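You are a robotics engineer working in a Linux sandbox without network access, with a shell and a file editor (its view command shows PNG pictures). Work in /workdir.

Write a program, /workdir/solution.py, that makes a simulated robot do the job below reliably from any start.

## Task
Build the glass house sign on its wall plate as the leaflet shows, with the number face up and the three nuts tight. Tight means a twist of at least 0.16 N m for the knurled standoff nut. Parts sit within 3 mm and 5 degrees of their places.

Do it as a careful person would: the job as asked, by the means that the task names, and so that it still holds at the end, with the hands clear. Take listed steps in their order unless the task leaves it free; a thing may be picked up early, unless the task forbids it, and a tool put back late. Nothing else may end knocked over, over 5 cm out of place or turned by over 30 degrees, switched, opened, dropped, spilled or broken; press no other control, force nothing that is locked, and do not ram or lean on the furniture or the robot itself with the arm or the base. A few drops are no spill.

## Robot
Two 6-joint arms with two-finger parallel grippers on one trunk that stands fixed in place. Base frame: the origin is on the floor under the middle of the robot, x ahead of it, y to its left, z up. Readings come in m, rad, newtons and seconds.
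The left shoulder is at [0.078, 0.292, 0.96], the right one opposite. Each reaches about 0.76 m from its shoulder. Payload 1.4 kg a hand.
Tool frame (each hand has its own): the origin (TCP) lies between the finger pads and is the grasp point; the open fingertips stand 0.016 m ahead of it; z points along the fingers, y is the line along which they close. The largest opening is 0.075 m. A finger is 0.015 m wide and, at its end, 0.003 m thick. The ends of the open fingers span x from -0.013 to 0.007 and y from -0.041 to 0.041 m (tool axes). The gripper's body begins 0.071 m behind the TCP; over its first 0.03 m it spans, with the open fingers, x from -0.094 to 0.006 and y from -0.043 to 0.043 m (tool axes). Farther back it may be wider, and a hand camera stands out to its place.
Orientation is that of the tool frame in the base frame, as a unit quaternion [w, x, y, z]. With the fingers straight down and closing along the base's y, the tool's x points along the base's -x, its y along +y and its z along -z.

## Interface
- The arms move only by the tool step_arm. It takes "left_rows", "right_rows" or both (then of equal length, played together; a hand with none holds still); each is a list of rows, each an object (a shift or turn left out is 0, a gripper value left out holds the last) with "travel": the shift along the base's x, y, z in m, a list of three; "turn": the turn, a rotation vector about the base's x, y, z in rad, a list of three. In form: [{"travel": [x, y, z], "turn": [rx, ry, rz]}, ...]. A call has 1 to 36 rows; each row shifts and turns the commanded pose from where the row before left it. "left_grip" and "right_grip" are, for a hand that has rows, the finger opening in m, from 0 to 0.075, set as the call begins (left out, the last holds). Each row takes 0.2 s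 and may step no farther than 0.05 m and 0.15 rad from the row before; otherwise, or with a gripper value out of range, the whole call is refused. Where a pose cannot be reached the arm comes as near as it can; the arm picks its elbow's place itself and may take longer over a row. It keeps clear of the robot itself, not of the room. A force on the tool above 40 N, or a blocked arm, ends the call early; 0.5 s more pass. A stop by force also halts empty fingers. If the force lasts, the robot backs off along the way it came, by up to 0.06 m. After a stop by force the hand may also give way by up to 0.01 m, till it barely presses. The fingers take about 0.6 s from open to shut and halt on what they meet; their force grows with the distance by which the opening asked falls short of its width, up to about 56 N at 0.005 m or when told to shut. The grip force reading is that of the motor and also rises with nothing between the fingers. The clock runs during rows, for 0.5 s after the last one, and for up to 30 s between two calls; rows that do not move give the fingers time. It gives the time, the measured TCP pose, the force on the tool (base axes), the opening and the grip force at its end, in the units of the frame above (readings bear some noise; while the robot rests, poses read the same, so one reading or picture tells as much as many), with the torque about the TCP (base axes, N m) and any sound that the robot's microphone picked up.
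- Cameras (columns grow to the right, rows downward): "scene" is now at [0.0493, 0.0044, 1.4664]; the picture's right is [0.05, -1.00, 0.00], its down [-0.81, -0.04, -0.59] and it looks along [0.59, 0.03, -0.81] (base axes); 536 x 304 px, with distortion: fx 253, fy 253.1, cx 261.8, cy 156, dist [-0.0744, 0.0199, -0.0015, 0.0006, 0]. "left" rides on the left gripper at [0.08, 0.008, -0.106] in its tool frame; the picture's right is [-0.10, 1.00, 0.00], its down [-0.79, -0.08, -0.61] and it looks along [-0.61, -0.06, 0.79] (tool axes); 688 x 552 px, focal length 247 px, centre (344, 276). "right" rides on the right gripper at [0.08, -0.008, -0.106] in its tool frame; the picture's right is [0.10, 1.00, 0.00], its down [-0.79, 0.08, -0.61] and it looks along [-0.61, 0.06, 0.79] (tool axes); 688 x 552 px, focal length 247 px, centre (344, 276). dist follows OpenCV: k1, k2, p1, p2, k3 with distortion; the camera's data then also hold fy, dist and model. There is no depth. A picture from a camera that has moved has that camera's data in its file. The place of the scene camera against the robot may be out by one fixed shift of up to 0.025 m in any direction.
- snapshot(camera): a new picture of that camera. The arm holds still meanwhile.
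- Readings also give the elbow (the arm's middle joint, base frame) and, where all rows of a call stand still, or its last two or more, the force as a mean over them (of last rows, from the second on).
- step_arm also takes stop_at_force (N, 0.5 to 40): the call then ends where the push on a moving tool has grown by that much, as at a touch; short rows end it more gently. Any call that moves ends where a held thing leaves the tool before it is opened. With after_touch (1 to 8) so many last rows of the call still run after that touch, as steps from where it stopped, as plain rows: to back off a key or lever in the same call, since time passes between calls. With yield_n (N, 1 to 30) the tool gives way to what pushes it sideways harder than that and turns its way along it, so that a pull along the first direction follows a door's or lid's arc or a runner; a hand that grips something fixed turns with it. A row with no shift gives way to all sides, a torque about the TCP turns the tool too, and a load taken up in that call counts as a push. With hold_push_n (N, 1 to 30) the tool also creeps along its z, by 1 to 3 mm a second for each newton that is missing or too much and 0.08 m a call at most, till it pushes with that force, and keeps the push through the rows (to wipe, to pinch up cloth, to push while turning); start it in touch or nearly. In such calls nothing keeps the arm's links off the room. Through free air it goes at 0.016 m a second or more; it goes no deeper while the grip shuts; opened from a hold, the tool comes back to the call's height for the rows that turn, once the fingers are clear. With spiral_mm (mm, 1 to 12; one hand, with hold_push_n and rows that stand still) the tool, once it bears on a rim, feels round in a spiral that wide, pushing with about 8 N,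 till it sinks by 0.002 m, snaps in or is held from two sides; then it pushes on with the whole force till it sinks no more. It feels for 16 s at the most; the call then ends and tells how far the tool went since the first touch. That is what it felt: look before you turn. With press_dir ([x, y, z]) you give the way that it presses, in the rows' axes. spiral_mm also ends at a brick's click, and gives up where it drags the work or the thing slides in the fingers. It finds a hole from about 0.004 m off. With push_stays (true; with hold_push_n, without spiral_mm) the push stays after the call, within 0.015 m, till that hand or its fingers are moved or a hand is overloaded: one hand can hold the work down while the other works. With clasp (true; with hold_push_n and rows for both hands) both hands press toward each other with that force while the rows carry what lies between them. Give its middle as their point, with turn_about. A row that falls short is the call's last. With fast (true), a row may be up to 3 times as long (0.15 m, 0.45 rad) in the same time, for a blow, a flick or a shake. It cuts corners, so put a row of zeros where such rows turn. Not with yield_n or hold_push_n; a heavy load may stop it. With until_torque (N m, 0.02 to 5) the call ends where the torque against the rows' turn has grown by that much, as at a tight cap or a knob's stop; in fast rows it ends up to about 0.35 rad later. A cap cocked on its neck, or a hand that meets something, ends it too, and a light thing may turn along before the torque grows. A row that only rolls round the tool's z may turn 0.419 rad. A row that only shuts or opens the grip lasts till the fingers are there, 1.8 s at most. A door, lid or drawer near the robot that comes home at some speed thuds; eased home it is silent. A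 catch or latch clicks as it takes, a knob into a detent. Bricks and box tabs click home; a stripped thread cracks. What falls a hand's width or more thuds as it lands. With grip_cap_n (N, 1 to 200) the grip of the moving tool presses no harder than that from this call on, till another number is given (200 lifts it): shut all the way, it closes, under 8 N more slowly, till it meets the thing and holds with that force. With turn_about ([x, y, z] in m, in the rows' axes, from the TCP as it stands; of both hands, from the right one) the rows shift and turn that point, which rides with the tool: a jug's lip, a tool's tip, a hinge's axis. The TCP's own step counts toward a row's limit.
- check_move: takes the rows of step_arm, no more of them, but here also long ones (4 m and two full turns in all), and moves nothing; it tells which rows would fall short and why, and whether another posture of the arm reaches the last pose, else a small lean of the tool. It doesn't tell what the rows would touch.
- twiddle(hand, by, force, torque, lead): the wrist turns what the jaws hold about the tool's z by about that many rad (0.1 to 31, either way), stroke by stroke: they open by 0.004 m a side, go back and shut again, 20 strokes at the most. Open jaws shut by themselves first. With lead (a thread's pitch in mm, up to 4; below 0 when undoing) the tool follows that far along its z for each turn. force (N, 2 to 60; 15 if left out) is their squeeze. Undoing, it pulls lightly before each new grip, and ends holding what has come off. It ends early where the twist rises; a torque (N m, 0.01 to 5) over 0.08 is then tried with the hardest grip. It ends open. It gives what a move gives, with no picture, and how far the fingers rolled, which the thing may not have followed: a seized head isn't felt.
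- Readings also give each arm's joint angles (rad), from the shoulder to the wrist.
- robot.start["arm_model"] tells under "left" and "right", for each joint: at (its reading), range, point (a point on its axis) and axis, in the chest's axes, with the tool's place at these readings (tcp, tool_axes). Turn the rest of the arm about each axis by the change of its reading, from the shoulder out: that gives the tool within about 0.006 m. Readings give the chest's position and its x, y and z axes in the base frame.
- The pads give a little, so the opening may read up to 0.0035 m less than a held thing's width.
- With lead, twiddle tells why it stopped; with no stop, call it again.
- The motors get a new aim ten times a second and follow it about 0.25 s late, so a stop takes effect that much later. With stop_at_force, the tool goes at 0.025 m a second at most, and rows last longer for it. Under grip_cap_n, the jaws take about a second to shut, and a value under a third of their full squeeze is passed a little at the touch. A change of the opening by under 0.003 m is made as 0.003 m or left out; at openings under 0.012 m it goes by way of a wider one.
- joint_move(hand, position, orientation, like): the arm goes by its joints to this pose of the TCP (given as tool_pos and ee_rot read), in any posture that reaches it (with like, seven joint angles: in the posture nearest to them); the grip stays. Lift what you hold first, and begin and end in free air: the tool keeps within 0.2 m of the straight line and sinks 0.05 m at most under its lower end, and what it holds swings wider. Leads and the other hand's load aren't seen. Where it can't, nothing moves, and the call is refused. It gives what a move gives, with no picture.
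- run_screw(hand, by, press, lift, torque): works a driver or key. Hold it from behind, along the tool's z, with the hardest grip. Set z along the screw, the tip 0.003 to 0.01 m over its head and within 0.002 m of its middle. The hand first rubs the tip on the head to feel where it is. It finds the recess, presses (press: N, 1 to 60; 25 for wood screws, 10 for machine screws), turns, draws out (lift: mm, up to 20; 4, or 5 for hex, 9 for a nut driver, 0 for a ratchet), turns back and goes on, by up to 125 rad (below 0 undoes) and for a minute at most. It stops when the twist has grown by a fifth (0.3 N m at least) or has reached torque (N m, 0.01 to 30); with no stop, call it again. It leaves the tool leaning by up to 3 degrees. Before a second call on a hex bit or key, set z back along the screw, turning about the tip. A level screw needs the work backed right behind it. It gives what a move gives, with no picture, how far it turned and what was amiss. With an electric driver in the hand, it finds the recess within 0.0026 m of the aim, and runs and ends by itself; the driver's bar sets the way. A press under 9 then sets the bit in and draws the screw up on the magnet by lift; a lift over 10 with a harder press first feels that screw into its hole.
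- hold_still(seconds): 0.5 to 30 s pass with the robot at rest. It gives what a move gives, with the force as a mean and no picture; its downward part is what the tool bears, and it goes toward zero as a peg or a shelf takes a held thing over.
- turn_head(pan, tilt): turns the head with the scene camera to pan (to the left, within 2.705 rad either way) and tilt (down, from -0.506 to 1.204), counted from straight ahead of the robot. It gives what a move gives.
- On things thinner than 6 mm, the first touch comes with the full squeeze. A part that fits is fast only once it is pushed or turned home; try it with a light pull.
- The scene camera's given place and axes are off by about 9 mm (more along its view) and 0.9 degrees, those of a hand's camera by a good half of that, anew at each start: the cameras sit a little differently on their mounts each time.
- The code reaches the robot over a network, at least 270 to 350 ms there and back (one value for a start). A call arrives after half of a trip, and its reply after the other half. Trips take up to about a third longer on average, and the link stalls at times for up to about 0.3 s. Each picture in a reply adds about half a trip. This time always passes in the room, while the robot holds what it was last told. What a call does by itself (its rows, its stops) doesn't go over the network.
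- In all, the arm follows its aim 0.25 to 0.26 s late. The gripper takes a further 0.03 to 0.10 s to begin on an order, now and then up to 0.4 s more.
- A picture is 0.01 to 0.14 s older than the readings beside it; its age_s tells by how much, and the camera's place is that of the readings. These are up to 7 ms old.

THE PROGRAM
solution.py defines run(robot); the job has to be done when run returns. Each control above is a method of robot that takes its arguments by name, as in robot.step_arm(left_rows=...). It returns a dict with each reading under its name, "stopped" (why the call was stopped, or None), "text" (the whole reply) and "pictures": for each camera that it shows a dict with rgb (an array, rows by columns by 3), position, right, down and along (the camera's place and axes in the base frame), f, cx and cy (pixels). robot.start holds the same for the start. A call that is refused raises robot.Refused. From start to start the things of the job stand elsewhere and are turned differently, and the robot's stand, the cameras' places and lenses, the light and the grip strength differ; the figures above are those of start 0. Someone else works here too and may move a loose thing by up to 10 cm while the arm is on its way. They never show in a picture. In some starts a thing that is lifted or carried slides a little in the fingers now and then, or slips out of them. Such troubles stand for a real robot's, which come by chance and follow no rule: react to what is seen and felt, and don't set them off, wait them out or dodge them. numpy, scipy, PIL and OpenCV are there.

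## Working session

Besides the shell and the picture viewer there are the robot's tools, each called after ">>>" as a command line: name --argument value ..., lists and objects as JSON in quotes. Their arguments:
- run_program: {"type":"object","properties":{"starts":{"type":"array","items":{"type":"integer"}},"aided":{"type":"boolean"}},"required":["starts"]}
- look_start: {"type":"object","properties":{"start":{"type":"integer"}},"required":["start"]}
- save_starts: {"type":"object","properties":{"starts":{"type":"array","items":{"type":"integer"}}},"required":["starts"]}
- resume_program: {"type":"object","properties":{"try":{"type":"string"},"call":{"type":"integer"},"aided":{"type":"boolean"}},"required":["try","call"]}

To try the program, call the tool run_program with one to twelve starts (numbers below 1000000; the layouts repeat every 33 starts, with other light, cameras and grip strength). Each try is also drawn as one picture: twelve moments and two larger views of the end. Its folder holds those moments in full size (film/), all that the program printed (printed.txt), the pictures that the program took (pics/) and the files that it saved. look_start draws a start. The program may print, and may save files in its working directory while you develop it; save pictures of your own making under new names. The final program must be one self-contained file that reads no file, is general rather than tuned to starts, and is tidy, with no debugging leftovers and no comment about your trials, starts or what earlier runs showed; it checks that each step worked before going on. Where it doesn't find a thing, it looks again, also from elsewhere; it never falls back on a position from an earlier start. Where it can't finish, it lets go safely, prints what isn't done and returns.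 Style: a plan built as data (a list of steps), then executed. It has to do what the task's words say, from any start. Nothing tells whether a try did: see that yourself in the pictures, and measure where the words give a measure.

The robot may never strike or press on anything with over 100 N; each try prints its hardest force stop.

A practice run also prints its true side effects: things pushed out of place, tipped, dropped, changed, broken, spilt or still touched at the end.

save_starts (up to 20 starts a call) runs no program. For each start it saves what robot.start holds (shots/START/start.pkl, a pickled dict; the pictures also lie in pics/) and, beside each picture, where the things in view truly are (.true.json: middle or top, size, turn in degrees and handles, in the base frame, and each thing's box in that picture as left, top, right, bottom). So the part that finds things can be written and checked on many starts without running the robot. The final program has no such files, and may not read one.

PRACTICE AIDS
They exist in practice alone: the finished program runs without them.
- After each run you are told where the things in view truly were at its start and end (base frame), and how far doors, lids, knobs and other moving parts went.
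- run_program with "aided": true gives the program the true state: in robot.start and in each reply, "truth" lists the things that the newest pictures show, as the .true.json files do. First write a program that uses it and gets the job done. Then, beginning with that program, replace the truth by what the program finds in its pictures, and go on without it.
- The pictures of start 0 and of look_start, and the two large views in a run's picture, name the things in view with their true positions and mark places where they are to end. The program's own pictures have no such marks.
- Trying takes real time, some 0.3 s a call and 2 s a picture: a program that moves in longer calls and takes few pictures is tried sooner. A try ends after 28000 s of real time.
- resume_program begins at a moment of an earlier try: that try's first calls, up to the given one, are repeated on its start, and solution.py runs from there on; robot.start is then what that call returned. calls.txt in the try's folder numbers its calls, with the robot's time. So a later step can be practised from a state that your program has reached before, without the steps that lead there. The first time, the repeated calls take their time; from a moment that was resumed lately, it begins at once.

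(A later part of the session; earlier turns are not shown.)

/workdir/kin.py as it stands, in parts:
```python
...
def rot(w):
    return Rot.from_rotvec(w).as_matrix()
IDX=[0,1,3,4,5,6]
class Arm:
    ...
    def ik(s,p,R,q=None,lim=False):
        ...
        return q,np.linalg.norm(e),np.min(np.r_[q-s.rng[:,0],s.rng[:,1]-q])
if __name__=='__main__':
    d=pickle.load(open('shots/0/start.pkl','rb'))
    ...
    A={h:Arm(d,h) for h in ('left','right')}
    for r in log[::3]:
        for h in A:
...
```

```bash
cd /workdir && sed -i 's/for r in log\[::3\]:/for r in [x for x in log if "left_tool_pos" in x][::3]:/' kin.py && python3 kin.py; python3 -c "
import pickle
log=pickle.load(open('/workdir/runs/005_start0/log.pkl','rb'))
print({k:v for k,v in log[1].items() if k!='pictures'}); print({k:v for k,v in log[1]['pictures']['left'].items() if k!='rgb'})
"
```

```text
left [0.361 0.431 1.173 1.527 1.576 0.367] [-0.1  0.3  0.1] [-0.05 -0.09 -0.  ]
right [-0.499  0.101  1.536  1.492  1.587 -0.497] [0.1 0.1 0.1] [-0.02 -0.08 -0.  ]
left [0.504 0.541 1.539 0.075 2.    0.272] [ 0.2  0.3 -0.1] [-0.07  0.01  0.03]
right [-0.499  0.101  1.536  1.492  1.587 -0.497] [0.1 0.1 0.1] [-0.02 -0.08 -0.  ]
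left [0.506 0.653 1.105 1.025 1.763 0.469] [-0.2  0.4 -0.2] [ 0.04 -0.01  0.  ]
right [-0.499  0.101  1.536  1.492  1.587 -0.497] [0.1 0.2 0.1] [-0.02 -0.08 -0.  ]
left [0.077 0.052 1.92  0.766 1.607 0.072] [-0.1 -0.4 -0.1] [-0.12 -0.02 -0.12]
right [-0.499  0.101  1.536  1.492  1.587 -0.497] [0.1 0.2 0.1] [-0.02 -0.08 -0.  ]
left [-0.304 -0.145  1.707  1.19   1.459 -0.278] [ 0.   0.1 -0. ] [-0.    0.02 -0.01]
right [0.215 0.808 1.005 1.323 1.571 0.215] [0.1 0.3 0.1] [ 0.06 -0.09  0.  ]
left [-0.305 -0.145  1.707  1.19   1.457 -0.278] [ 0.1 -0.  -0.2] [-0.11 -0.01  0.  ]
right [0.182 1.096 0.501 1.529 1.573 0.183] [ 0.1  0.7 -0. ] [-0.08  0.01  0.06]
left
[[0.06   0.3001 0.919 ]
 [0.08   0.3001 0.9599]
 [0.08   0.3001 1.2239]
 [0.325  0.3001 1.2839]
 [0.399  0.3001 1.3234]
 [0.4343 0.3    1.2839]]
[0.5654 0.3001 1.2399]
[[-0. -0.  1.]
 [ 0.  1.  0.]
 [-1.  0. -0.]]
[[ 0.  0. -1.]
 [ 0.  1.  0.]
 [ 0.  1. -0.]
 [ 0.  1. -0.]
 [ 0. -0.  1.]
 [-1. -0.  0.]]
right
[[ 0.06   -0.2999  0.919 ]
 [ 0.08   -0.2999  0.9599]
 [ 0.08   -0.2998  1.2238]
 [ 0.3249 -0.2999  1.2839]
 [ 0.399  -0.2998  1.3235]
 [ 0.4343 -0.2999  1.284 ]]
[ 0.5653 -0.2998  1.24  ]
[[ 0.  0.  1.]
 [ 0.  1. -0.]
 [-1.  0.  0.]]
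[[ 0.  0.  1.]
 [-0.  1.  0.]
 [-0.  1.  0.]
 [-0.  1. -0.]
 [ 0. -0. -1.]
 [ 1. -0.  0.]]
[('stopped', None), ('time', 1.5), ('left_tool_pos', [0.3716, 0.1662, 1.0106]), ('left_ee_rot', [0.005, -0.003, 1.0, 0.001]), ('left_force', [-3.9, 1.2, -2.3]), ('left_wrist_torque', [0.04, -0.03, 0.05]), ('left_opening', 0.075), ('left_gripper_force', 0.0), ('left_joint angles', [0.361, 0.431, 0.0, 1.173, 1.527, 1.576, 0.367]), ('left_elbow', [0.1821, 0.2541, 1.2]), ('left hand out of reach, approached as far as the arm can', 'row 4 (row 4: joint 4 at its end (1 is at the shoulder); short by 0.02 m and 0.0 rad)'), ('right_tool_pos', [0.2764, -0.4449, 1.0257]), ('right_ee_rot', [0.001, 0.001, 1.0, -0.01]), ('right_force', [-0.3, 0.3, -0.5]), ('right_wrist_torque', [-0.01, 0.02, 0.04]), ('right_opening', 0.075), ('right_gripper_force', 0.1), ('right_joint angles', [-0.499, 0.101, 0.0, 1.536, 1.492, 1.587, -0.497]), ('right_elbow', [0.1011, -0.3221, 1.2229]), ("left joints allow a turn about the tool's z of", [2.443, -1.745]), ('chest position', [0.0, 0.0001, 0.9599]), ('chest axes', [[1.0, 0.0, 0.0], [0.0, 1.0, 0.0], [0.0, 0.0, 1.0]]), ('head pan, tilt', [0.045, 0.942]), ('truth', [{'name': 'green drilled disc', 'centre': [0.62, 0.235, 0.822], 'size': [0.135, 0.135, 0.005], 'yaw': -90.0, 'tilt': 0, 'foot_top_z': [0.82, 0.825]}, {'name': 'clear number disc', 'centre': [0.62, -0.235, 0.822], 'size': [0.165, 0.165, 0.005], 'yaw': -90.0, 'tilt': 0, 'foot_top_z': [0.82, 0.825]}, {'name': 'long standoff barrel', 'centre': [0.47, 0.206, 0.774], 'size': [0.019, 0.018, 0.028], 'yaw': 0.0, 'tilt': 0, 'foot_top_z': [0.76, 0.788]}, {'name': 'short standoff barrel', 'centre': [0.47, 0.05, 0.768], 'size': [0.019, 0.018, 0.016], 'yaw': 0.0, 'tilt': 0, 'foot_top_z': [0.76, 0.776]}, {'name': 'white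 nylon bush', 'centre': [0.47, -0.05, 0.772], 'size': [0.021, 0.02, 0.009], 'yaw': 0.0, 'tilt': 0, 'foot_top_z': [0.768, 0.777]}, {'name': 'long standoff barrel', 'centre': [0.47, 0.258, 0.774], 'size': [0.019, 0.018, 0.028], 'yaw': 0.0, 'tilt': 0, 'foot_top_z': [0.76, 0.788]}, {'name': 'short standoff barrel', 'centre': [0.47, 0.102, 0.768], 'size': [0.019, 0.018, 0.016], 'yaw': 0.0, 'tilt': 0, 'foot_top_z': [0.76, 0.776]}, {'name': 'white nylon bush', 'centre': [0.47, -0.102, 0.772], 'size': [0.021, 0.02, 0.009], 'yaw': 0.0, 'tilt': 0, 'foot_top_z': [0.768, 0.777]}, {'name': 'long standoff barrel', 'centre': [0.47, 0.31, 0.774], 'size': [0.019, 0.018, 0.028], 'yaw': 0.0, 'tilt': 0, 'foot_top_z': [0.76, 0.788]}, {'name': 'short standoff barrel', 'centre': [0.47, 0.154, 0.768], 'size': [0.019, 0.018, 0.016], 'yaw': 0.0, 'tilt': 0, 'foot_top_z': [0.76, 0.776]}, {'name': 'white nylon bush', 'centre': [0.47, -0.154, 0.772], 'size': [0.021, 0.02, 0.009], 'yaw': 0.0, 'tilt': 0, 'foot_top_z': [0.768, 0.777]}, {'name': 'knurled standoff nut', 'centre': [0.47, -0.206, 0.767], 'size': [0.023, 0.022, 0.015], 'yaw': 0.0, 'tilt': 0, 'foot_top_z': [0.76, 0.775]}, {'name': 'knurled standoff nut', 'centre': [0.47, -0.258, 0.767], 'size': [0.023, 0.022, 0.015], 'yaw': 0.0, 'tilt': 0, 'foot_top_z': [0.76, 0.775]}, {'name': 'knurled standoff nut', 'centre': [0.47, -0.31, 0.767], 'size': [0.023, 0.022, 0.015], 'yaw': 0.0, 'tilt': 0, 'foot_top_z': [0.76, 0.775]}, {'name': 'steel wall plate', 'centre': [0.612, 0.0, 0.847], 'size': [0.116, 0.105, 0.073], 'yaw': -90.0, 'tilt': 0, 'foot_top_z': [0.81, 0.883]}, {'name': 'sign work board', 'centre': [0.58, 0.0, 0.78], 'size': [0.7, 0.32, 0.08], 'yaw': -90.0, 'tilt': 0, 'foot_top_z': [0.74, 0.82]}])]
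{'stopped': None, 'text': 'taken', 'taken': '', 'truth': [{'name': 'green drilled disc', 'centre': [0.62, 0.235, 0.822], 'size': [0.135, 0.135, 0.005], 'yaw': -90.0, 'tilt': 0, 'foot_top_z': [0.82, 0.825]}, {'name': 'clear number disc', 'centre': [0.62, -0.235, 0.822], 'size': [0.165, 0.165, 0.005], 'yaw': -90.0, 'tilt': 0, 'foot_top_z': [0.82, 0.825]}, {'name': 'long standoff barrel', 'centre': [0.47, 0.206, 0.774], 'size': [0.019, 0.018, 0.028], 'yaw': 0.0, 'tilt': 0, 'foot_top_z': [0.76, 0.788]}, {'name': 'short standoff barrel', 'centre': [0.47, 0.05, 0.768], 'size': [0.019, 0.018, 0.016], 'yaw': 0.0, 'tilt': 0, 'foot_top_z': [0.76, 0.776]}, {'name': 'white nylon bush', 'centre': [0.47, -0.05, 0.772], 'size': [0.021, 0.02, 0.009], 'yaw': 0.0, 'tilt': 0, 'foot_top_z': [0.768, 0.777]}, {'name': 'long standoff barrel', 'centre': [0.47, 0.258, 0.774], 'size': [0.019, 0.018, 0.028], 'yaw': 0.0, 'tilt': 0, 'foot_top_z': [0.76, 0.788]}, {'name': 'short standoff barrel', 'centre': [0.47, 0.102, 0.768], 'size': [0.019, 0.018, 0.016], 'yaw': 0.0, 'tilt': 0, 'foot_top_z': [0.76, 0.776]}, {'name': 'white nylon bush', 'centre': [0.47, -0.102, 0.772], 'size': [0.021, 0.02, 0.009], 'yaw': 0.0, 'tilt': 0, 'foot_top_z': [0.768, 0.777]}, {'name': 'long standoff barrel', 'centre': [0.47, 0.31, 0.774], 'size': [0.019, 0.018, 0.028], 'yaw': 0.0, 'tilt': 0, 'foot_top_z': [0.76, 0.788]}, {'name': 'short standoff barrel', 'centre': [0.47, 0.154, 0.768], 'size': [0.019, 0.018, 0.016], 'yaw': 0.0, 'tilt': 0, 'foot_top_z': [0.76, 0.776]}, {'name': 'white nylon bush', 'centre': [0.47, -0.154, 0.772], 'size': [0.021, 0.02, 0.009], 'yaw': 0.0, 'tilt': 0, 'foot_top_z': [0.768, 0.777]}, {'name': 'knurled standoff nut', 'centre': [0.47, -0.206, 0.767], 'size': [0.023, 0.022, 0.015], 'yaw': 0.0, 'tilt':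 0, 'foot_top_z': [0.76, 0.775]}, {'name': 'knurled standoff nut', 'centre': [0.47, -0.258, 0.767], 'size': [0.023, 0.022, 0.015], 'yaw': 0.0, 'tilt': 0, 'foot_top_z': [0.76, 0.775]}, {'name': 'knurled standoff nut', 'centre': [0.47, -0.31, 0.767], 'size': [0.023, 0.022, 0.015], 'yaw': 0.0, 'tilt': 0, 'foot_top_z': [0.76, 0.775]}, {'name': 'steel wall plate', 'centre': [0.612, 0.0, 0.847], 'size': [0.116, 0.105, 0.073], 'yaw': -90.0, 'tilt': 0, 'foot_top_z': [0.81, 0.883]}, {'name': 'sign work board', 'centre': [0.58, 0.0, 0.78], 'size': [0.7, 0.32, 0.08], 'yaw': -90.0, 'tilt': 0, 'foot_top_z': [0.74, 0.82]}]}
{'position': array([0.2908, 0.1744, 1.1158]), 'right': array([0.0926, 0.9957, 0.0024]), 'down': array([ 0.7808, -0.0741,  0.6203]), 'along': array([ 0.6178, -0.0556, -0.7843]), 'f': 246.7, 'cx': 344.0, 'cy': 276.0, 'age_s': 0.021}
```

```bash
cd /workdir && cat > ws.py <<'EOF'
from kin import *
d=pickle.load(open('shots/0/start.pkl','rb'))
A=Arm(d,'left')
DOWN=np.diag([-1.,1,-1])
def ori(pitch,roll): return rot([0,-np.radians(pitch),0])@DOWN@rot([0,0,np.radians(roll)])
for z in (0.77,0.83,0.88,0.90,0.93):
  print('z',z,' max radial reach from base axis, rows pitch, cols roll 0,45,90,115')
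  for pitch in (0,5,10,15,20,30,45,60,75,90):
    out=[]
    for roll in (0,45,90,115):
        q=np.array([0,0.8,1.0,1.2,1.57,np.radians(-roll)]); best=None;lo=None
        for r in np.arange(0.3,0.85,0.01):
            q1,e,m=A.ik(np.array([0.06+r,0.3,z]),ori(pitch,roll),q,lim=True)
            if e<1e-4: 
                best=r;q=q1
                if lo is None: lo=r
            elif best: break
        out.append('%.2f-%.2f'%(lo,best) if best else '   -     ')
    print('  ',pitch,out)
EOF
python3 ws.py
python3 -c "
import numpy as np
for bx,by in [(.52,0),(.57,0),(.62,0),(.67,0),(.62,-.1),(.67,-.05),(.67,.1),(.62,.05)]:
    S=[(bx+.05,by),(bx-.025,by+.0433),(bx-.025,by-.0433)]
    print(bx,by,[ (round(np.hypot(x-.06,y-.3),3).item(),round(np.hypot(x-.06,y+.3),3).item()) for x,y in S])
"
```

```text
z 0.77  max radial reach from base axis, rows pitch, cols roll 0,45,90,115
   0 ['0.30-0.48', '0.30-0.50', '0.30-0.53', '0.30-0.55']
   5 ['0.30-0.51', '0.30-0.52', '0.30-0.55', '0.30-0.57']
   10 ['0.30-0.53', '0.30-0.54', '0.30-0.57', '0.30-0.59']
   15 ['0.30-0.55', '0.30-0.56', '0.30-0.59', '0.30-0.61']
   20 ['0.30-0.57', '0.30-0.58', '0.30-0.61', '0.30-0.63']
   30 ['0.30-0.61', '0.30-0.62', '0.30-0.65', '0.30-0.67']
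   45 ['0.30-0.67', '0.30-0.68', '0.30-0.70', '0.30-0.71']
   60 ['0.31-0.72', '0.32-0.72', '0.36-0.73', '0.39-0.74']
   75 ['0.45-0.75', '0.46-0.75', '0.49-0.75', '0.50-0.75']
   90 ['0.58-0.75', '0.58-0.75', '0.59-0.73', '0.59-0.73']
z 0.83  max radial reach from base axis, rows pitch, cols roll 0,45,90,115
   0 ['0.30-0.48', '0.30-0.49', '0.30-0.52', '0.30-0.54']
   5 ['0.30-0.50', '0.30-0.51', '0.30-0.54', '0.30-0.56']
   10 ['0.30-0.52', '0.30-0.53', '0.30-0.56', '0.30-0.58']
   15 ['0.30-0.54', '0.30-0.55', '0.30-0.58', '0.30-0.60']
   20 ['0.30-0.56', '0.30-0.57', '0.30-0.60', '0.30-0.62']
   30 ['0.30-0.60', '0.30-0.62', '0.30-0.64', '0.30-0.66']
   45 ['0.30-0.67', '0.30-0.67', '0.30-0.70', '0.30-0.71']
   60 ['0.30-0.72', '0.30-0.72', '0.31-0.74', '0.32-0.75']
   75 ['0.38-0.75', '0.40-0.75', '0.44-0.76', '0.47-0.76']
   90 ['0.55-0.76', '0.55-0.76', '0.57-0.75', '0.58-0.75']
z 0.88  max radial reach from base axis, rows pitch, cols roll 0,45,90,115
   0 ['0.30-0.46', '0.30-0.47', '0.30-0.50', '0.30-0.52']
   5 ['0.30-0.48', '0.30-0.49', '0.30-0.52', '0.30-0.54']
   10 ['0.30-0.50', '0.30-0.52', '0.30-0.55', '0.30-0.57']
   15 ['0.30-0.52', '0.30-0.54', '0.30-0.57', '0.30-0.59']
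   20 ['0.30-0.55', '0.30-0.56', '0.30-0.59', '0.30-0.61']
   30 ['0.30-0.59', '0.30-0.60', '0.30-0.63', '0.30-0.65']
   45 ['0.30-0.66', '0.30-0.67', '0.30-0.69', '0.30-0.71']
   60 ['0.30-0.71', '0.30-0.72', '0.30-0.74', '0.32-0.75']
   75 ['0.33-0.75', '0.33-0.75', '0.37-0.76', '0.41-0.77']
   90 ['0.50-0.77', '0.51-0.77', '0.54-0.76', '0.55-0.76']
z 0.9  max radial reach from base axis, rows pitch, cols roll 0,45,90,115
   0 ['0.30-0.45', '0.30-0.46', '0.30-0.49', '0.30-0.51']
   5 ['0.30-0.47', '0.30-0.49', '0.30-0.52', '0.30-0.54']
   10 ['0.30-0.50', '0.30-0.51', '0.30-0.54', '0.30-0.56']
   15 ['0.30-0.52', '0.30-0.53', '0.30-0.56', '0.30-0.58']
   20 ['0.30-0.54', '0.30-0.55', '0.30-0.58', '0.30-0.60']
   30 ['0.30-0.58', '0.30-0.60', '0.30-0.63', '0.30-0.65']
   45 ['0.30-0.65', '0.30-0.66', '0.30-0.69', '0.30-0.70']
   60 ['0.30-0.71', '0.30-0.72', '0.30-0.73', '0.31-0.75']
   75 ['0.32-0.75', '0.32-0.75', '0.34-0.76', '0.38-0.77']
   90 ['0.47-0.77', '0.49-0.77', '0.52-0.77', '0.54-0.76']
z 0.93  max radial reach from base axis, rows pitch, cols roll 0,45,90,115
   0 ['0.30-0.43', '0.30-0.44', '0.30-0.47', '0.30-0.49']
   5 ['0.30-0.46', '0.30-0.47', '0.30-0.50', '0.30-0.52']
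   10 ['0.30-0.48', '0.30-0.50', '0.30-0.53', '0.30-0.55']
   15 ['0.30-0.50', '0.30-0.52', '0.30-0.55', '0.30-0.57']
   20 ['0.30-0.53', '0.30-0.54', '0.30-0.57', '0.30-0.59']
   30 ['0.30-0.57', '0.30-0.59', '0.30-0.62', '0.30-0.64']
   45 ['0.30-0.64', '0.30-0.65', '0.30-0.68', '0.30-0.70']
   60 ['0.30-0.70', '0.30-0.71', '0.30-0.73', '0.30-0.74']
   75 ['0.30-0.75', '0.30-0.75', '0.33-0.76', '0.34-0.77']
   90 ['0.39-0.77', '0.43-0.77', '0.49-0.77', '0.51-0.77']
0.52 0 [(0.592, 0.592), (0.505, 0.554), (0.554, 0.505)]
0.57 0 [(0.635, 0.635), (0.549, 0.594), (0.594, 0.549)]
0.62 0 [(0.68, 0.68), (0.593, 0.636), (0.636, 0.593)]
0.67 0 [(0.725, 0.725), (0.639, 0.678), (0.678, 0.639)]
0.62 -0.1 [(0.729, 0.642), (0.643, 0.588), (0.695, 0.557)]
0.67 -0.05 [(0.747, 0.706), (0.661, 0.654), (0.705, 0.62)]
0.67 0.1 [(0.69, 0.772), (0.606, 0.734), (0.634, 0.685)]
0.62 0.05 [(0.659, 0.703), (0.574, 0.664), (0.61, 0.617)]
```

```bash
cd /workdir && cat > dev.py <<'EOF'
import numpy as np, pickle, time, os
from kin import *
DOWN=np.diag([-1.,1,-1])
BASE={'left':np.array([0.06,0.3]),'right':np.array([0.06,-0.3])}
def ori(yaw,pitch,roll=0): return rot([0,0,np.radians(yaw)])@rot([0,-np.radians(pitch),0])@DOWN@rot([0,0,np.radians(roll)])
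def radial(h,p):
    d=np.array(p[:2])-BASE[h]; return np.degrees(np.arctan2(d[1],d[0]))
def pose(r,h):
    q=r[h+'_ee_rot']
    return np.array(r[h+'_tool_pos']),Rot.from_quat([q[1],q[2],q[3],q[0]]).as_matrix()
def rv(R): return Rot.from_matrix(R).as_rotvec()
class Dev:
    def __init__(s,robot,start0=None):
        s.robot=robot; s.log=[]; s.r=robot.start
        s0=start0 or robot.start
        s.arm={h:Arm(s0,h) for h in BASE}
        if 'left_tool_pos' not in s.r: s.r=robot.hold_still(seconds=0.5)
        s.cmd={h:pose(s.r,h) for h in BASE}
    def q(s,h): return np.array(s.r[h+'_joint angles'])[IDX]
    def rec(s,r,**k):
        s.r=r; s.log.append(dict(kind='move',r=r,cmd=dict(s.cmd),**k))
    def go(s,h,p,R=None,step=0.04,wait=0,quiet=False,check=True,**kw):
        p0,R0=s.cmd[h]; p=np.array(p,float); R=R0 if R is None else R
        d=p-p0; w=rv(R@R0.T)
        n=int(max(1,np.ceil(np.linalg.norm(d)/step),np.ceil(np.linalg.norm(w)/0.14)))
        if check:
            q=s.q(h)
            for i in range(1,n+1):
                q,e,m=s.arm[h].ik(p0+d*i/n,rot(w*i/n)@R0,q)
                if e>1e-4 or m<0.005:
                    print('UNREACHABLE',h,np.round(p,3),i,n,np.round(q,2)); return None
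        rows=[{'travel':list(map(float,d/n)),'turn':list(map(float,w/n))}]*n+[{}]*wait
        t=time.time()
        r=s.robot.step_arm(**{h+'_rows':rows},**kw)
        s.cmd[h]=(p,R)
        pm,Rm=pose(r,h)
        s.rec(r,hand=h)
        bad=[l for l in r['text'].split('\n') if 'reach' in l or 'sound' in l or 'stop' in l]
        if not quiet or bad: print('GO',h,np.round(p,4),'err',np.round((pm-p)*1000,1),np.round(np.degrees(rv(Rm@R.T)),1),r['stopped'],r['time'],r[h+'_force'],r[h+'_opening'],round(time.time()-t,1),bad)
        if r['stopped'] or any('reach' in b for b in bad): s.cmd[h]=(pm,Rm)
        return r
    def rel(s,h,d,**kw): return s.go(h,s.cmd[h][0]+np.array(d),**kw)
    def grip(s,h,w,**kw): return s.go(h,s.cmd[h][0],check=False,**{h+'_grip':w},**kw)
    def snap(s,c,tag=''):
        r=s.robot.snapshot(camera=c); s.log.append(dict(kind='pic',cam=c,pic=r['pictures'][c],r=s.r,cmd=dict(s.cmd),tag=tag,truth=r.get('truth'))); return r
    def truth(s,name,r=None):
        return [t for t in (r or s.r).get('truth',[]) if name in t['name']]
    def save(s): pickle.dump(s.log,open('log.pkl','wb'))
EOF
cat > solution.py <<'EOF'
import sys; sys.path.insert(0,'/workdir')
from dev import *
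def run(robot):
    D=Dev(robot)
    try: work(D)
    finally: D.save()
def work(D):
    C=np.array(D.truth('green')[0]['centre'])-[0,0.235,0.822]
    def at(h,p,pitch,roll=0,dyaw=0,tag=None,**k):
        p=C+p
        D.go(h,p,ori(radial(h,p)+dyaw,pitch,roll),**k)
        if tag: D.snap(h,tag)
    # see the grippers
    D.go('right',[0.40,-0.10,0.95],ori(0,45)); 
    D.go('left',[0.47,0.08,0.98],ori(-70,45)); D.snap('left','rgrip'); D.snap('scene','rgrip')
    D.go('right',[0.40,-0.10,0.95],ori(0,45),right_grip=0.018,wait=3); D.snap('left','rgrip2')
    D.go('left',[0.40,0.06,0.95],ori(-70,45)); D.snap('left','rgrip3'); D.snap('right','lgrip')
    D.go('right',[0.35,-0.35,0.95],ori(0,20),right_grip=0.075)
    at('left',[-0.08,0.06,0.93],45,tag='plate1')
    at('left',[-0.0,0.0,0.93],50,tag='plate2')
    at('left',[0.02,0.0,0.96],55,tag='plate3')
    at('left',[0.03,0.02,0.97],60,-100,tag='plate4')
    at('left',[-0.05,0.15,0.95],45,0)
    at('left',[0.02,0.235,0.90],35,tag='green1')
    at('left',[-0.05,0.235,0.90],15,tag='green2')
    at('left',[-0.12,0.18,0.82],20,tag='parts1')
    at('left',[-0.09,0.18,0.80],30,tag='parts2')
    at('left',[-0.12,0.18,0.90],30)
    D.go('left',[0.35,0.35,0.95],ori(0,20))
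    at('right',[-0.12,-0.18,0.85],20,tag='parts3')
    at('right',[-0.10,-0.18,0.795],35,tag='parts4')
    at('right',[-0.15,-0.18,0.795],45,tag='parts5')
    at('right',[-0.12,-0.18,0.90],30)
    at('right',[0.02,-0.235,0.90],35,tag='clear1')
    at('right',[-0.05,-0.235,0.90],15,tag='clear2')
    at('right',[-0.08,-0.06,0.93],45,tag='plate5')
    at('right',[-0.10,-0.06,0.86],50,tag='plate6')
    at('right',[-0.025,-0.0433,0.90],45,tag='plate7')
    for d in [(1,0,0)]*4+[(-1,0,0)]*8+[(0,1,0)]*6+[(0,-1,0)]*6+[(0,0,1)]*10+[(0,0,-1)]*10:
        D.rel('right',np.array(d)*0.001)
    D.snap('right','plate8')
EOF
```

```text
(no output)
```

>>> run_program --starts '[0]' --aided true

```text
start 0: the program ran to its end; ended at 101 s after 91 calls; force stops 0; side effects: none; picture: runs/006_start0/film.png
truly, at the start (base frame, m): green drilled disc middle [0.62, 0.235, 0.822], turned -90.0 degrees; clear number disc middle [0.62, -0.235, 0.822], turned -90.0 degrees; long standoff barrel middle [0.47, 0.206, 0.774], turned 0.0 degrees; short standoff barrel middle [0.47, 0.05, 0.768], turned 0.0 degrees; white nylon bush middle [0.47, -0.05, 0.772], turned 0.0 degrees; long standoff barrel middle [0.47, 0.258, 0.774], turned 0.0 degrees; short standoff barrel middle [0.47, 0.102, 0.768], turned 0.0 degrees; white nylon bush middle [0.47, -0.102, 0.772], turned 0.0 degrees; long standoff barrel middle [0.47, 0.31, 0.774], turned 0.0 degrees; short standoff barrel middle [0.47, 0.154, 0.768], turned 0.0 degrees; white nylon bush middle [0.47, -0.154, 0.772], turned 0.0 degrees; knurled standoff nut middle [0.47, -0.206, 0.767], turned 0.0 degrees; knurled standoff nut middle [0.47, -0.258, 0.767], turned 0.0 degrees; knurled standoff nut middle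 [0.47, -0.31, 0.767], turned 0.0 degrees; steel wall plate middle [0.612, 0.0, 0.847], turned -90.0 degrees; sign work board middle [0.58, 0.0, 0.78], turned -90.0 degrees
truly, at the end (base frame, m): green drilled disc middle [0.621, 0.235, 0.822], turned -90.0 degrees; clear number disc middle [0.622, -0.237, 0.822], turned -93.0 degrees; long standoff barrel middle [0.47, 0.206, 0.774], turned 0.0 degrees; short standoff barrel middle [0.47, 0.05, 0.768], turned 0.0 degrees; white nylon bush middle [0.47, -0.05, 0.772], turned 0.0 degrees; long standoff barrel middle [0.47, 0.258, 0.774], turned 0.0 degrees; short standoff barrel middle [0.47, 0.102, 0.768], turned 0.0 degrees; white nylon bush middle [0.47, -0.102, 0.772], turned 0.0 degrees; long standoff barrel middle [0.47, 0.31, 0.774], turned 0.0 degrees; short standoff barrel middle [0.47, 0.154, 0.768], turned 0.0 degrees; white nylon bush middle [0.47, -0.154, 0.772], turned 0.0 degrees; knurled standoff nut middle [0.47, -0.206, 0.767], turned 0.0 degrees; knurled standoff nut middle [0.47, -0.258, 0.767], turned 0.0 degrees; knurled standoff nut middle [0.47, -0.31, 0.767], turned 0.0 degrees; steel wall plate middle [0.613, 0.0, 0.847], turned -90.0 degrees; sign work board middle [0.58, 0.0, 0.78], turned -90.0 degrees
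GO right [ 0.591  -0.0423  0.9   ] err [ 0.4  1.1 -3.5] [-0.2  0.3  0.1] None 79.2 [2.9, 1.7, -0.1] 0.075 1.4 []
GO right [ 0.591  -0.0433  0.9   ] err [-0.3  0.7 -3.5] [-0.2  0.3  0.1] None 80.2 [10.5, 7.4, 0.4] 0.075 1.4 []
GO right [ 0.591  -0.0433  0.901 ] err [-0.8  1.  -5.3] [-0.4  0.5  0. ] None 81.3 [-1.1, -1.0, -1.3] 0.075 1.3 []
GO right [ 0.591  -0.0433  0.902 ] err [-0.9  1.2 -6.2] [-0.2  0.4  0.1] None 82.3 [0.6, 0.5, -1.2] 0.075 1.7 []
GO right [ 0.591  -0.0433  0.903 ] err [-1.1  1.2 -7. ] [-0.3  0.6  0.2] None 83.3 [-0.9, 0.4, -1.0] 0.075 1.3 []
GO right [ 0.591  -0.0433  0.904 ] err [-0.5  0.2 -7. ] [-0.4  0.5  0. ] None 84.3 [-4.2, -2.0, -0.8] 0.075 1.3 []
GO right [ 0.591  -0.0433  0.905 ] err [-0.6  0.8 -7. ] [-0.4  0.5  0. ] None 85.4 [-0.4, 0.1, -2.4] 0.075 1.4 []
GO right [ 0.591  -0.0433  0.906 ] err [-0.7  0.9 -8. ] [-0.4  0.5  0. ] None 86.4 [0.5, 0.5, -2.1] 0.075 1.3 []
GO right [ 0.591  -0.0433  0.907 ] err [-0.3  0.6 -7.2] [-0.3  0.4 -0.1] None 87.4 [4.6, 3.3, -1.1] 0.075 1.7 []
GO right [ 0.591  -0.0433  0.908 ] err [-0.6  0.5 -8.4] [-0.4  0.5  0. ] None 88.4 [0.4, 0.4, -1.6] 0.075 1.3 []
GO right [ 0.591  -0.0433  0.909 ] err [-0.2  0.3 -8.1] [-0.4  0.6  0. ] None 89.5 [-9.5, -2.6, -1.6] 0.075 1.4 []
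GO right [ 0.591  -0.0433  0.91  ] err [-0.4  0.7 -8. ] [-0.4  0.6  0. ] None 90.5 [-0.4, -0.1, -1.6] 0.075 1.4 []
GO right [ 0.591  -0.0433  0.909 ] err [-0.5  0.7 -7. ] [-0.4  0.6  0.1] None 91.5 [2.1, 0.6, -1.1] 0.075 1.4 []
GO right [ 0.591  -0.0433  0.908 ] err [-0.5  0.7 -6.1] [-0.4  0.6  0.1] None 92.5 [1.6, 0.9, 0.5] 0.075 1.8 []
GO right [ 0.591  -0.0433  0.907 ] err [-0.2  0.  -4.7] [-0.3  0.4 -0.1] None 93.5 [10.5, 5.8, -0.6] 0.075 1.4 []
GO right [ 0.591  -0.0433  0.906 ] err [-0.6  1.5 -4.8] [-0.3  0.6  0.1] None 94.6 [4.9, 2.4, 1.9] 0.075 1.4 []
GO right [ 0.591  -0.0433  0.905 ] err [-0.1  0.6 -3.6] [-0.4  0.5  0. ] None 95.6 [-0.3, -0.9, 0.0] 0.075 1.4 []
GO right [ 0.591  -0.0433  0.904 ] err [ 0.1  1.7 -2.6] [-0.2  0.3  0.1] None 96.7 [-5.6, -3.7, -1.6] 0.075 1.5 []
GO right [ 0.591  -0.0433  0.903 ] err [ 0.6  1.1 -1.7] [-0.2  0.1  0.1] None 97.7 [0.7, 0.8, -0.4] 0.075 1.8 []
GO right [ 0.591  -0.0433  0.902 ] err [ 0.1  0.6 -2.5] [-0.2  0.2  0.1] None 98.7 [-1.3, -1.1, -0.9] 0.075 1.4 []
GO right [ 0.591  -0.0433  0.901 ] err [ 0.   0.7 -2.3] [-0.2  0.2  0.1] None 99.8 [2.2, 1.3, 0.1] 0.075 1.4 []
GO right [ 0.591  -0.0433  0.9   ] err [-0.1  0.7 -1.4] [-0.2  0.2  0.1] None 100.8 [1.4, 1.5, -0.4] 0.075 1.4 []
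```

```bash
cd /workdir && head -28 runs/006_start0/printed.txt | cut -c1-170; cat > show.py <<'EOF'
import pickle,cv2,numpy as np,sys
def pics(run):
    import glob
    return [e for e in pickle.load(open(glob.glob(f'/workdir/runs/{run}*/log.pkl')[0],'rb')) if e['kind']=='pic']
def sheet(ims,cols,out='/workdir/tmp/a.png',scale=1):
    H=max(i.shape[0] for i in ims);W=max(i.shape[1] for i in ims)
    ims=[np.pad(i,((0,H-i.shape[0]),(0,W-i.shape[1]),(0,0))) for i in ims]
    ims+=[np.zeros_like(ims[0])]*(-len(ims)%cols)
    S=np.vstack([np.hstack(ims[i:i+cols]) for i in range(0,len(ims),cols)])
    if scale!=1: S=cv2.resize(S,None,fx=scale,fy=scale,interpolation=cv2.INTER_AREA if scale<1 else cv2.INTER_CUBIC)
    cv2.imwrite(out,S)
def img(e,flip=True,label=True):
    im=e['pic']['rgb'][:,:,::-1]
    if flip and e['cam']!='scene': im=im[::-1,::-1]
    im=np.ascontiguousarray(im)
    if label: cv2.putText(im,e['cam']+' '+str(e['tag']),(5,20),0,0.6,(0,0,255),2)
    return im
if __name__=='__main__':
    P=pics(sys.argv[1]); sel=sys.argv[4:]
    P=[e for e in P if not sel or any(str(e['tag']).startswith(s) for s in sel)]
    sheet([img(e) for e in P],int(sys.argv[2]),scale=float(sys.argv[3]))
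EOF
python3 show.py 006 2 1 rgrip2 rgrip3 lgrip plate4
```

```text
GO right [ 0.4  -0.1   0.95] err [-2.7 -1.2 -1. ] [0.  0.5 0.3] None 2.7 [-3.4, -4.6, -2.2] 0.075 3.5 []
GO left [0.47 0.08 0.98] err [-3.4  1.  -0.2] [0.3 0.1 0.1] None 5.7 [-1.1, -1.2, 1.3] 0.075 3.8 []
GO right [ 0.4  -0.1   0.95] err [-1.1 -0.5 -0.3] [ 0.2 -0.   0.2] None 8.7 [0.1, 0.7, 0.6] 0.0181 2.6 []
GO left [0.4  0.06 0.95] err [ 3.5  0.4 -0.8] [-0.2 -0.1 -0.2] None 10.4 [7.0, -2.5, 1.8] 0.075 1.8 []
GO right [ 0.35 -0.35  0.95] err [-1.1  1.9 -0.7] [-0.2 -0.1  0.3] None 13.6 [-5.6, 0.9, -3.7] 0.075 3.1 []
GO left [0.54 0.06 0.93] err [-1.7  1.1  1.6] [-0.2 -0.2 -0.6] None 15.6 [-9.6, 4.3, -2.8] 0.075 2.9 []
GO left [0.62 0.   0.93] err [-0.6  3.1  2.5] [-0.3 -0.2  0.2] None 17.5 [-10.7, 5.2, -0.8] 0.075 2.0 []
GO left [0.64 0.   0.96] err [-2.  -2.4  2.4] [-0.1  0.1 -0.1] None 19.0 [-13.6, 6.2, -3.0] 0.075 1.5 []
GO left [0.65 0.02 0.97] err [-1.6 -2.5 -4.6] [ 0.4  0.4 -0.4] None 22.9 [5.5, -3.0, 0.0] 0.075 4.4 []
GO left [0.57 0.15 0.95] err [ 1.7 -2.  -2.8] [-0.2  0.1 -0.3] None 26.8 [9.9, -2.4, 1.3] 0.075 4.5 []
GO left [0.64  0.235 0.9  ] err [-2.5 -2.8  0.9] [ 0.  -0.5 -0.3] None 28.4 [-12.9, 1.6, -2.3] 0.075 2.5 []
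GO left [0.57  0.235 0.9  ] err [ 0.5  1.8 -1.5] [-0.3 -0.3  0.3] None 30.4 [-13.7, 1.2, -2.2] 0.075 2.0 []
GO left [0.5  0.18 0.82] err [ 0.5  0.3 -5.5] [-0.2  0.2  0. ] None 32.2 [5.5, -1.2, 0.3] 0.075 2.1 []
GO left [0.53 0.18 0.8 ] err [ 1.7 -2.4  4.2] [-0.3 -0.5 -0.3] None 33.9 [6.8, -2.6, 0.0] 0.075 2.8 []
GO left [0.5  0.18 0.9 ] err [-0.9  0.8 -5.1] [-0.3  0.1  0.3] None 35.8 [-0.8, 0.1, -2.9] 0.075 2.2 []
GO left [0.35 0.35 0.95] err [ 2.1  0.6 -0.5] [ 0.3 -0.3  0.3] None 37.9 [-0.5, -0.1, -1.0] 0.075 2.6 []
GO right [ 0.5  -0.18  0.85] err [-1.9 -0.9  1.3] [ 0.2  0.  -0. ] None 40.1 [-1.2, -1.3, -0.6] 0.075 3.3 []
GO right [ 0.52  -0.18   0.795] err [-1.6  2.7  1.9] [0.1 0.  0.1] None 41.8 [3.5, 1.1, 3.0] 0.075 3.5 []
GO right [ 0.47  -0.18   0.795] err [-1.2 -0.3 -1.4] [ 0.   0.4 -0.2] None 43.7 [4.8, 1.6, -2.8] 0.075 6.7 []
GO right [ 0.5  -0.18  0.9 ] err [0.8 2.6 1.1] [ 0.1 -0.1  0.1] None 45.5 [-8.2, -2.8, -1.3] 0.075 2.1 []
GO right [ 0.64  -0.235  0.9  ] err [-1.4  1.3  2.6] [-0.  -0.2  0.2] None 47.2 [-13.6, -1.9, -2.1] 0.075 2.0 []
GO right [ 0.57  -0.235  0.9  ] err [ 0.4 -1.   0.1] [ 0.  -0.2 -0.2] None 49.3 [-13.9, -1.9, -3.5] 0.075 2.2 []
GO right [ 0.54 -0.06  0.93] err [-0.8 -0.2 -0.8] [0.1 0.4 0.1] None 51.6 [1.5, 0.7, 0.8] 0.075 2.6 []
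GO right [ 0.52 -0.06  0.86] err [1.7 2.5 6.7] [ 0.2 -0.5 -0.2] None 53.3 [2.9, -0.6, 2.5] 0.075 1.8 []
GO right [ 0.595  -0.0433  0.9   ] err [-0.1  1.6  3.3] [ 0.  -0.2  0.1] None 55.2 [-11.5, -5.5, -1.6] 0.075 2.1 []
GO right [ 0.596  -0.0433  0.9   ] err [0.6 1.1 2.8] [ 0.1 -0.2  0. ] None 56.7 [-3.8, -1.2, -0.9] 0.075 1.6 []
GO right [ 0.597  -0.0433  0.9   ] err [-0.4  1.   2.3] [ 0.1 -0.2  0. ] None 57.8 [-4.1, -2.4, -0.6] 0.075 1.4 []
GO right [ 0.598  -0.0433  0.9   ] err [0.1 1.9 2.6] [ 0.1 -0.3  0. ] None 58.8 [-5.2, -1.0, -0.5] 0.075 1.3 []
```

View /workdir/tmp/a.png

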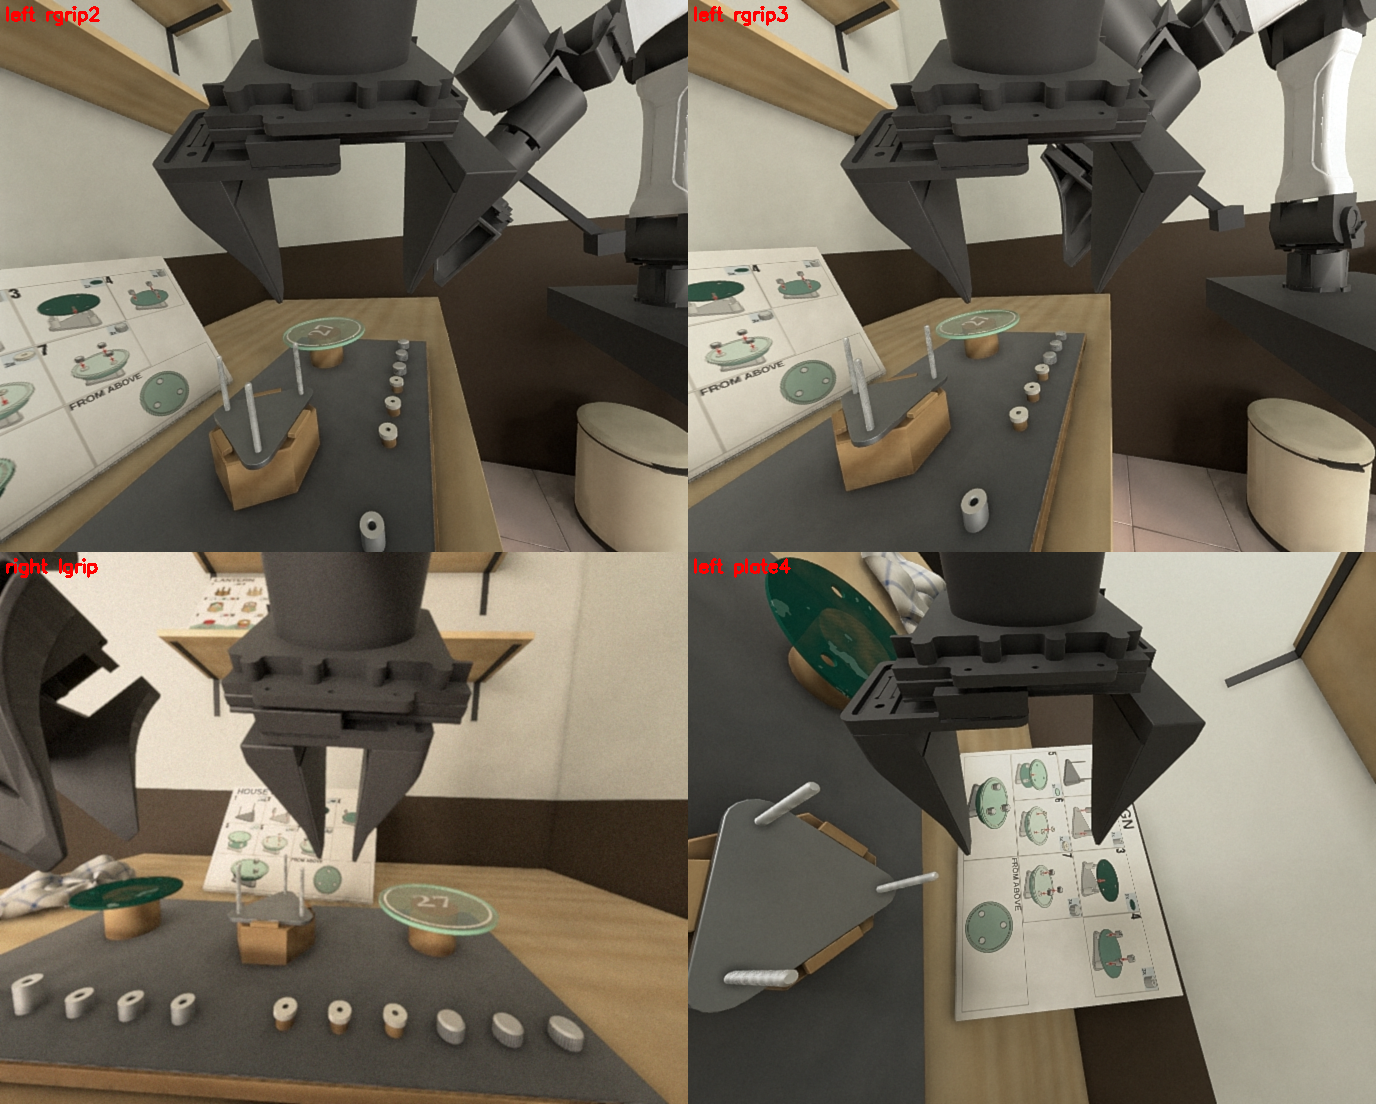

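```bash
cd /workdir && python3 -c "
from show import *
P={(e['cam'],e['tag']):e for e in pics('006')}
def crop(k,x0,y0,x1,y1,s): return cv2.resize(img(P[k],label=False)[y0:y1,x0:x1],None,fx=s,fy=s,interpolation=cv2.INTER_CUBIC)
a=crop(('left','rgrip3'),330,60,600,300,3); b=crop(('left','rgrip2'),400,60,670,300,3)
a=np.clip(255*(a/255.)**0.6,0,255).astype('uint8');b=np.clip(255*(b/255.)**0.6,0,255).astype('uint8')
c=np.ascontiguousarray(np.rot90(crop(('left','plate4'),260,180,500,470,3)))
d=crop(('left','plate4'),0,220,270,470,3)
sheet([a,b,c,d],2)
"; python3 - <<'EOF'
import sys; sys.path.insert(0,'/workdir')
from show import *
P={(e['cam'],e['tag']):e for e in pics('006')}
sheet([img(P[k]) for k in [('left','green1'),('left','green2'),('left','parts1'),('right','clear1'),('right','parts4'),('right','plate7')]],3,'/workdir/tmp/b.png')
EOF
```

```text
(no output)
```

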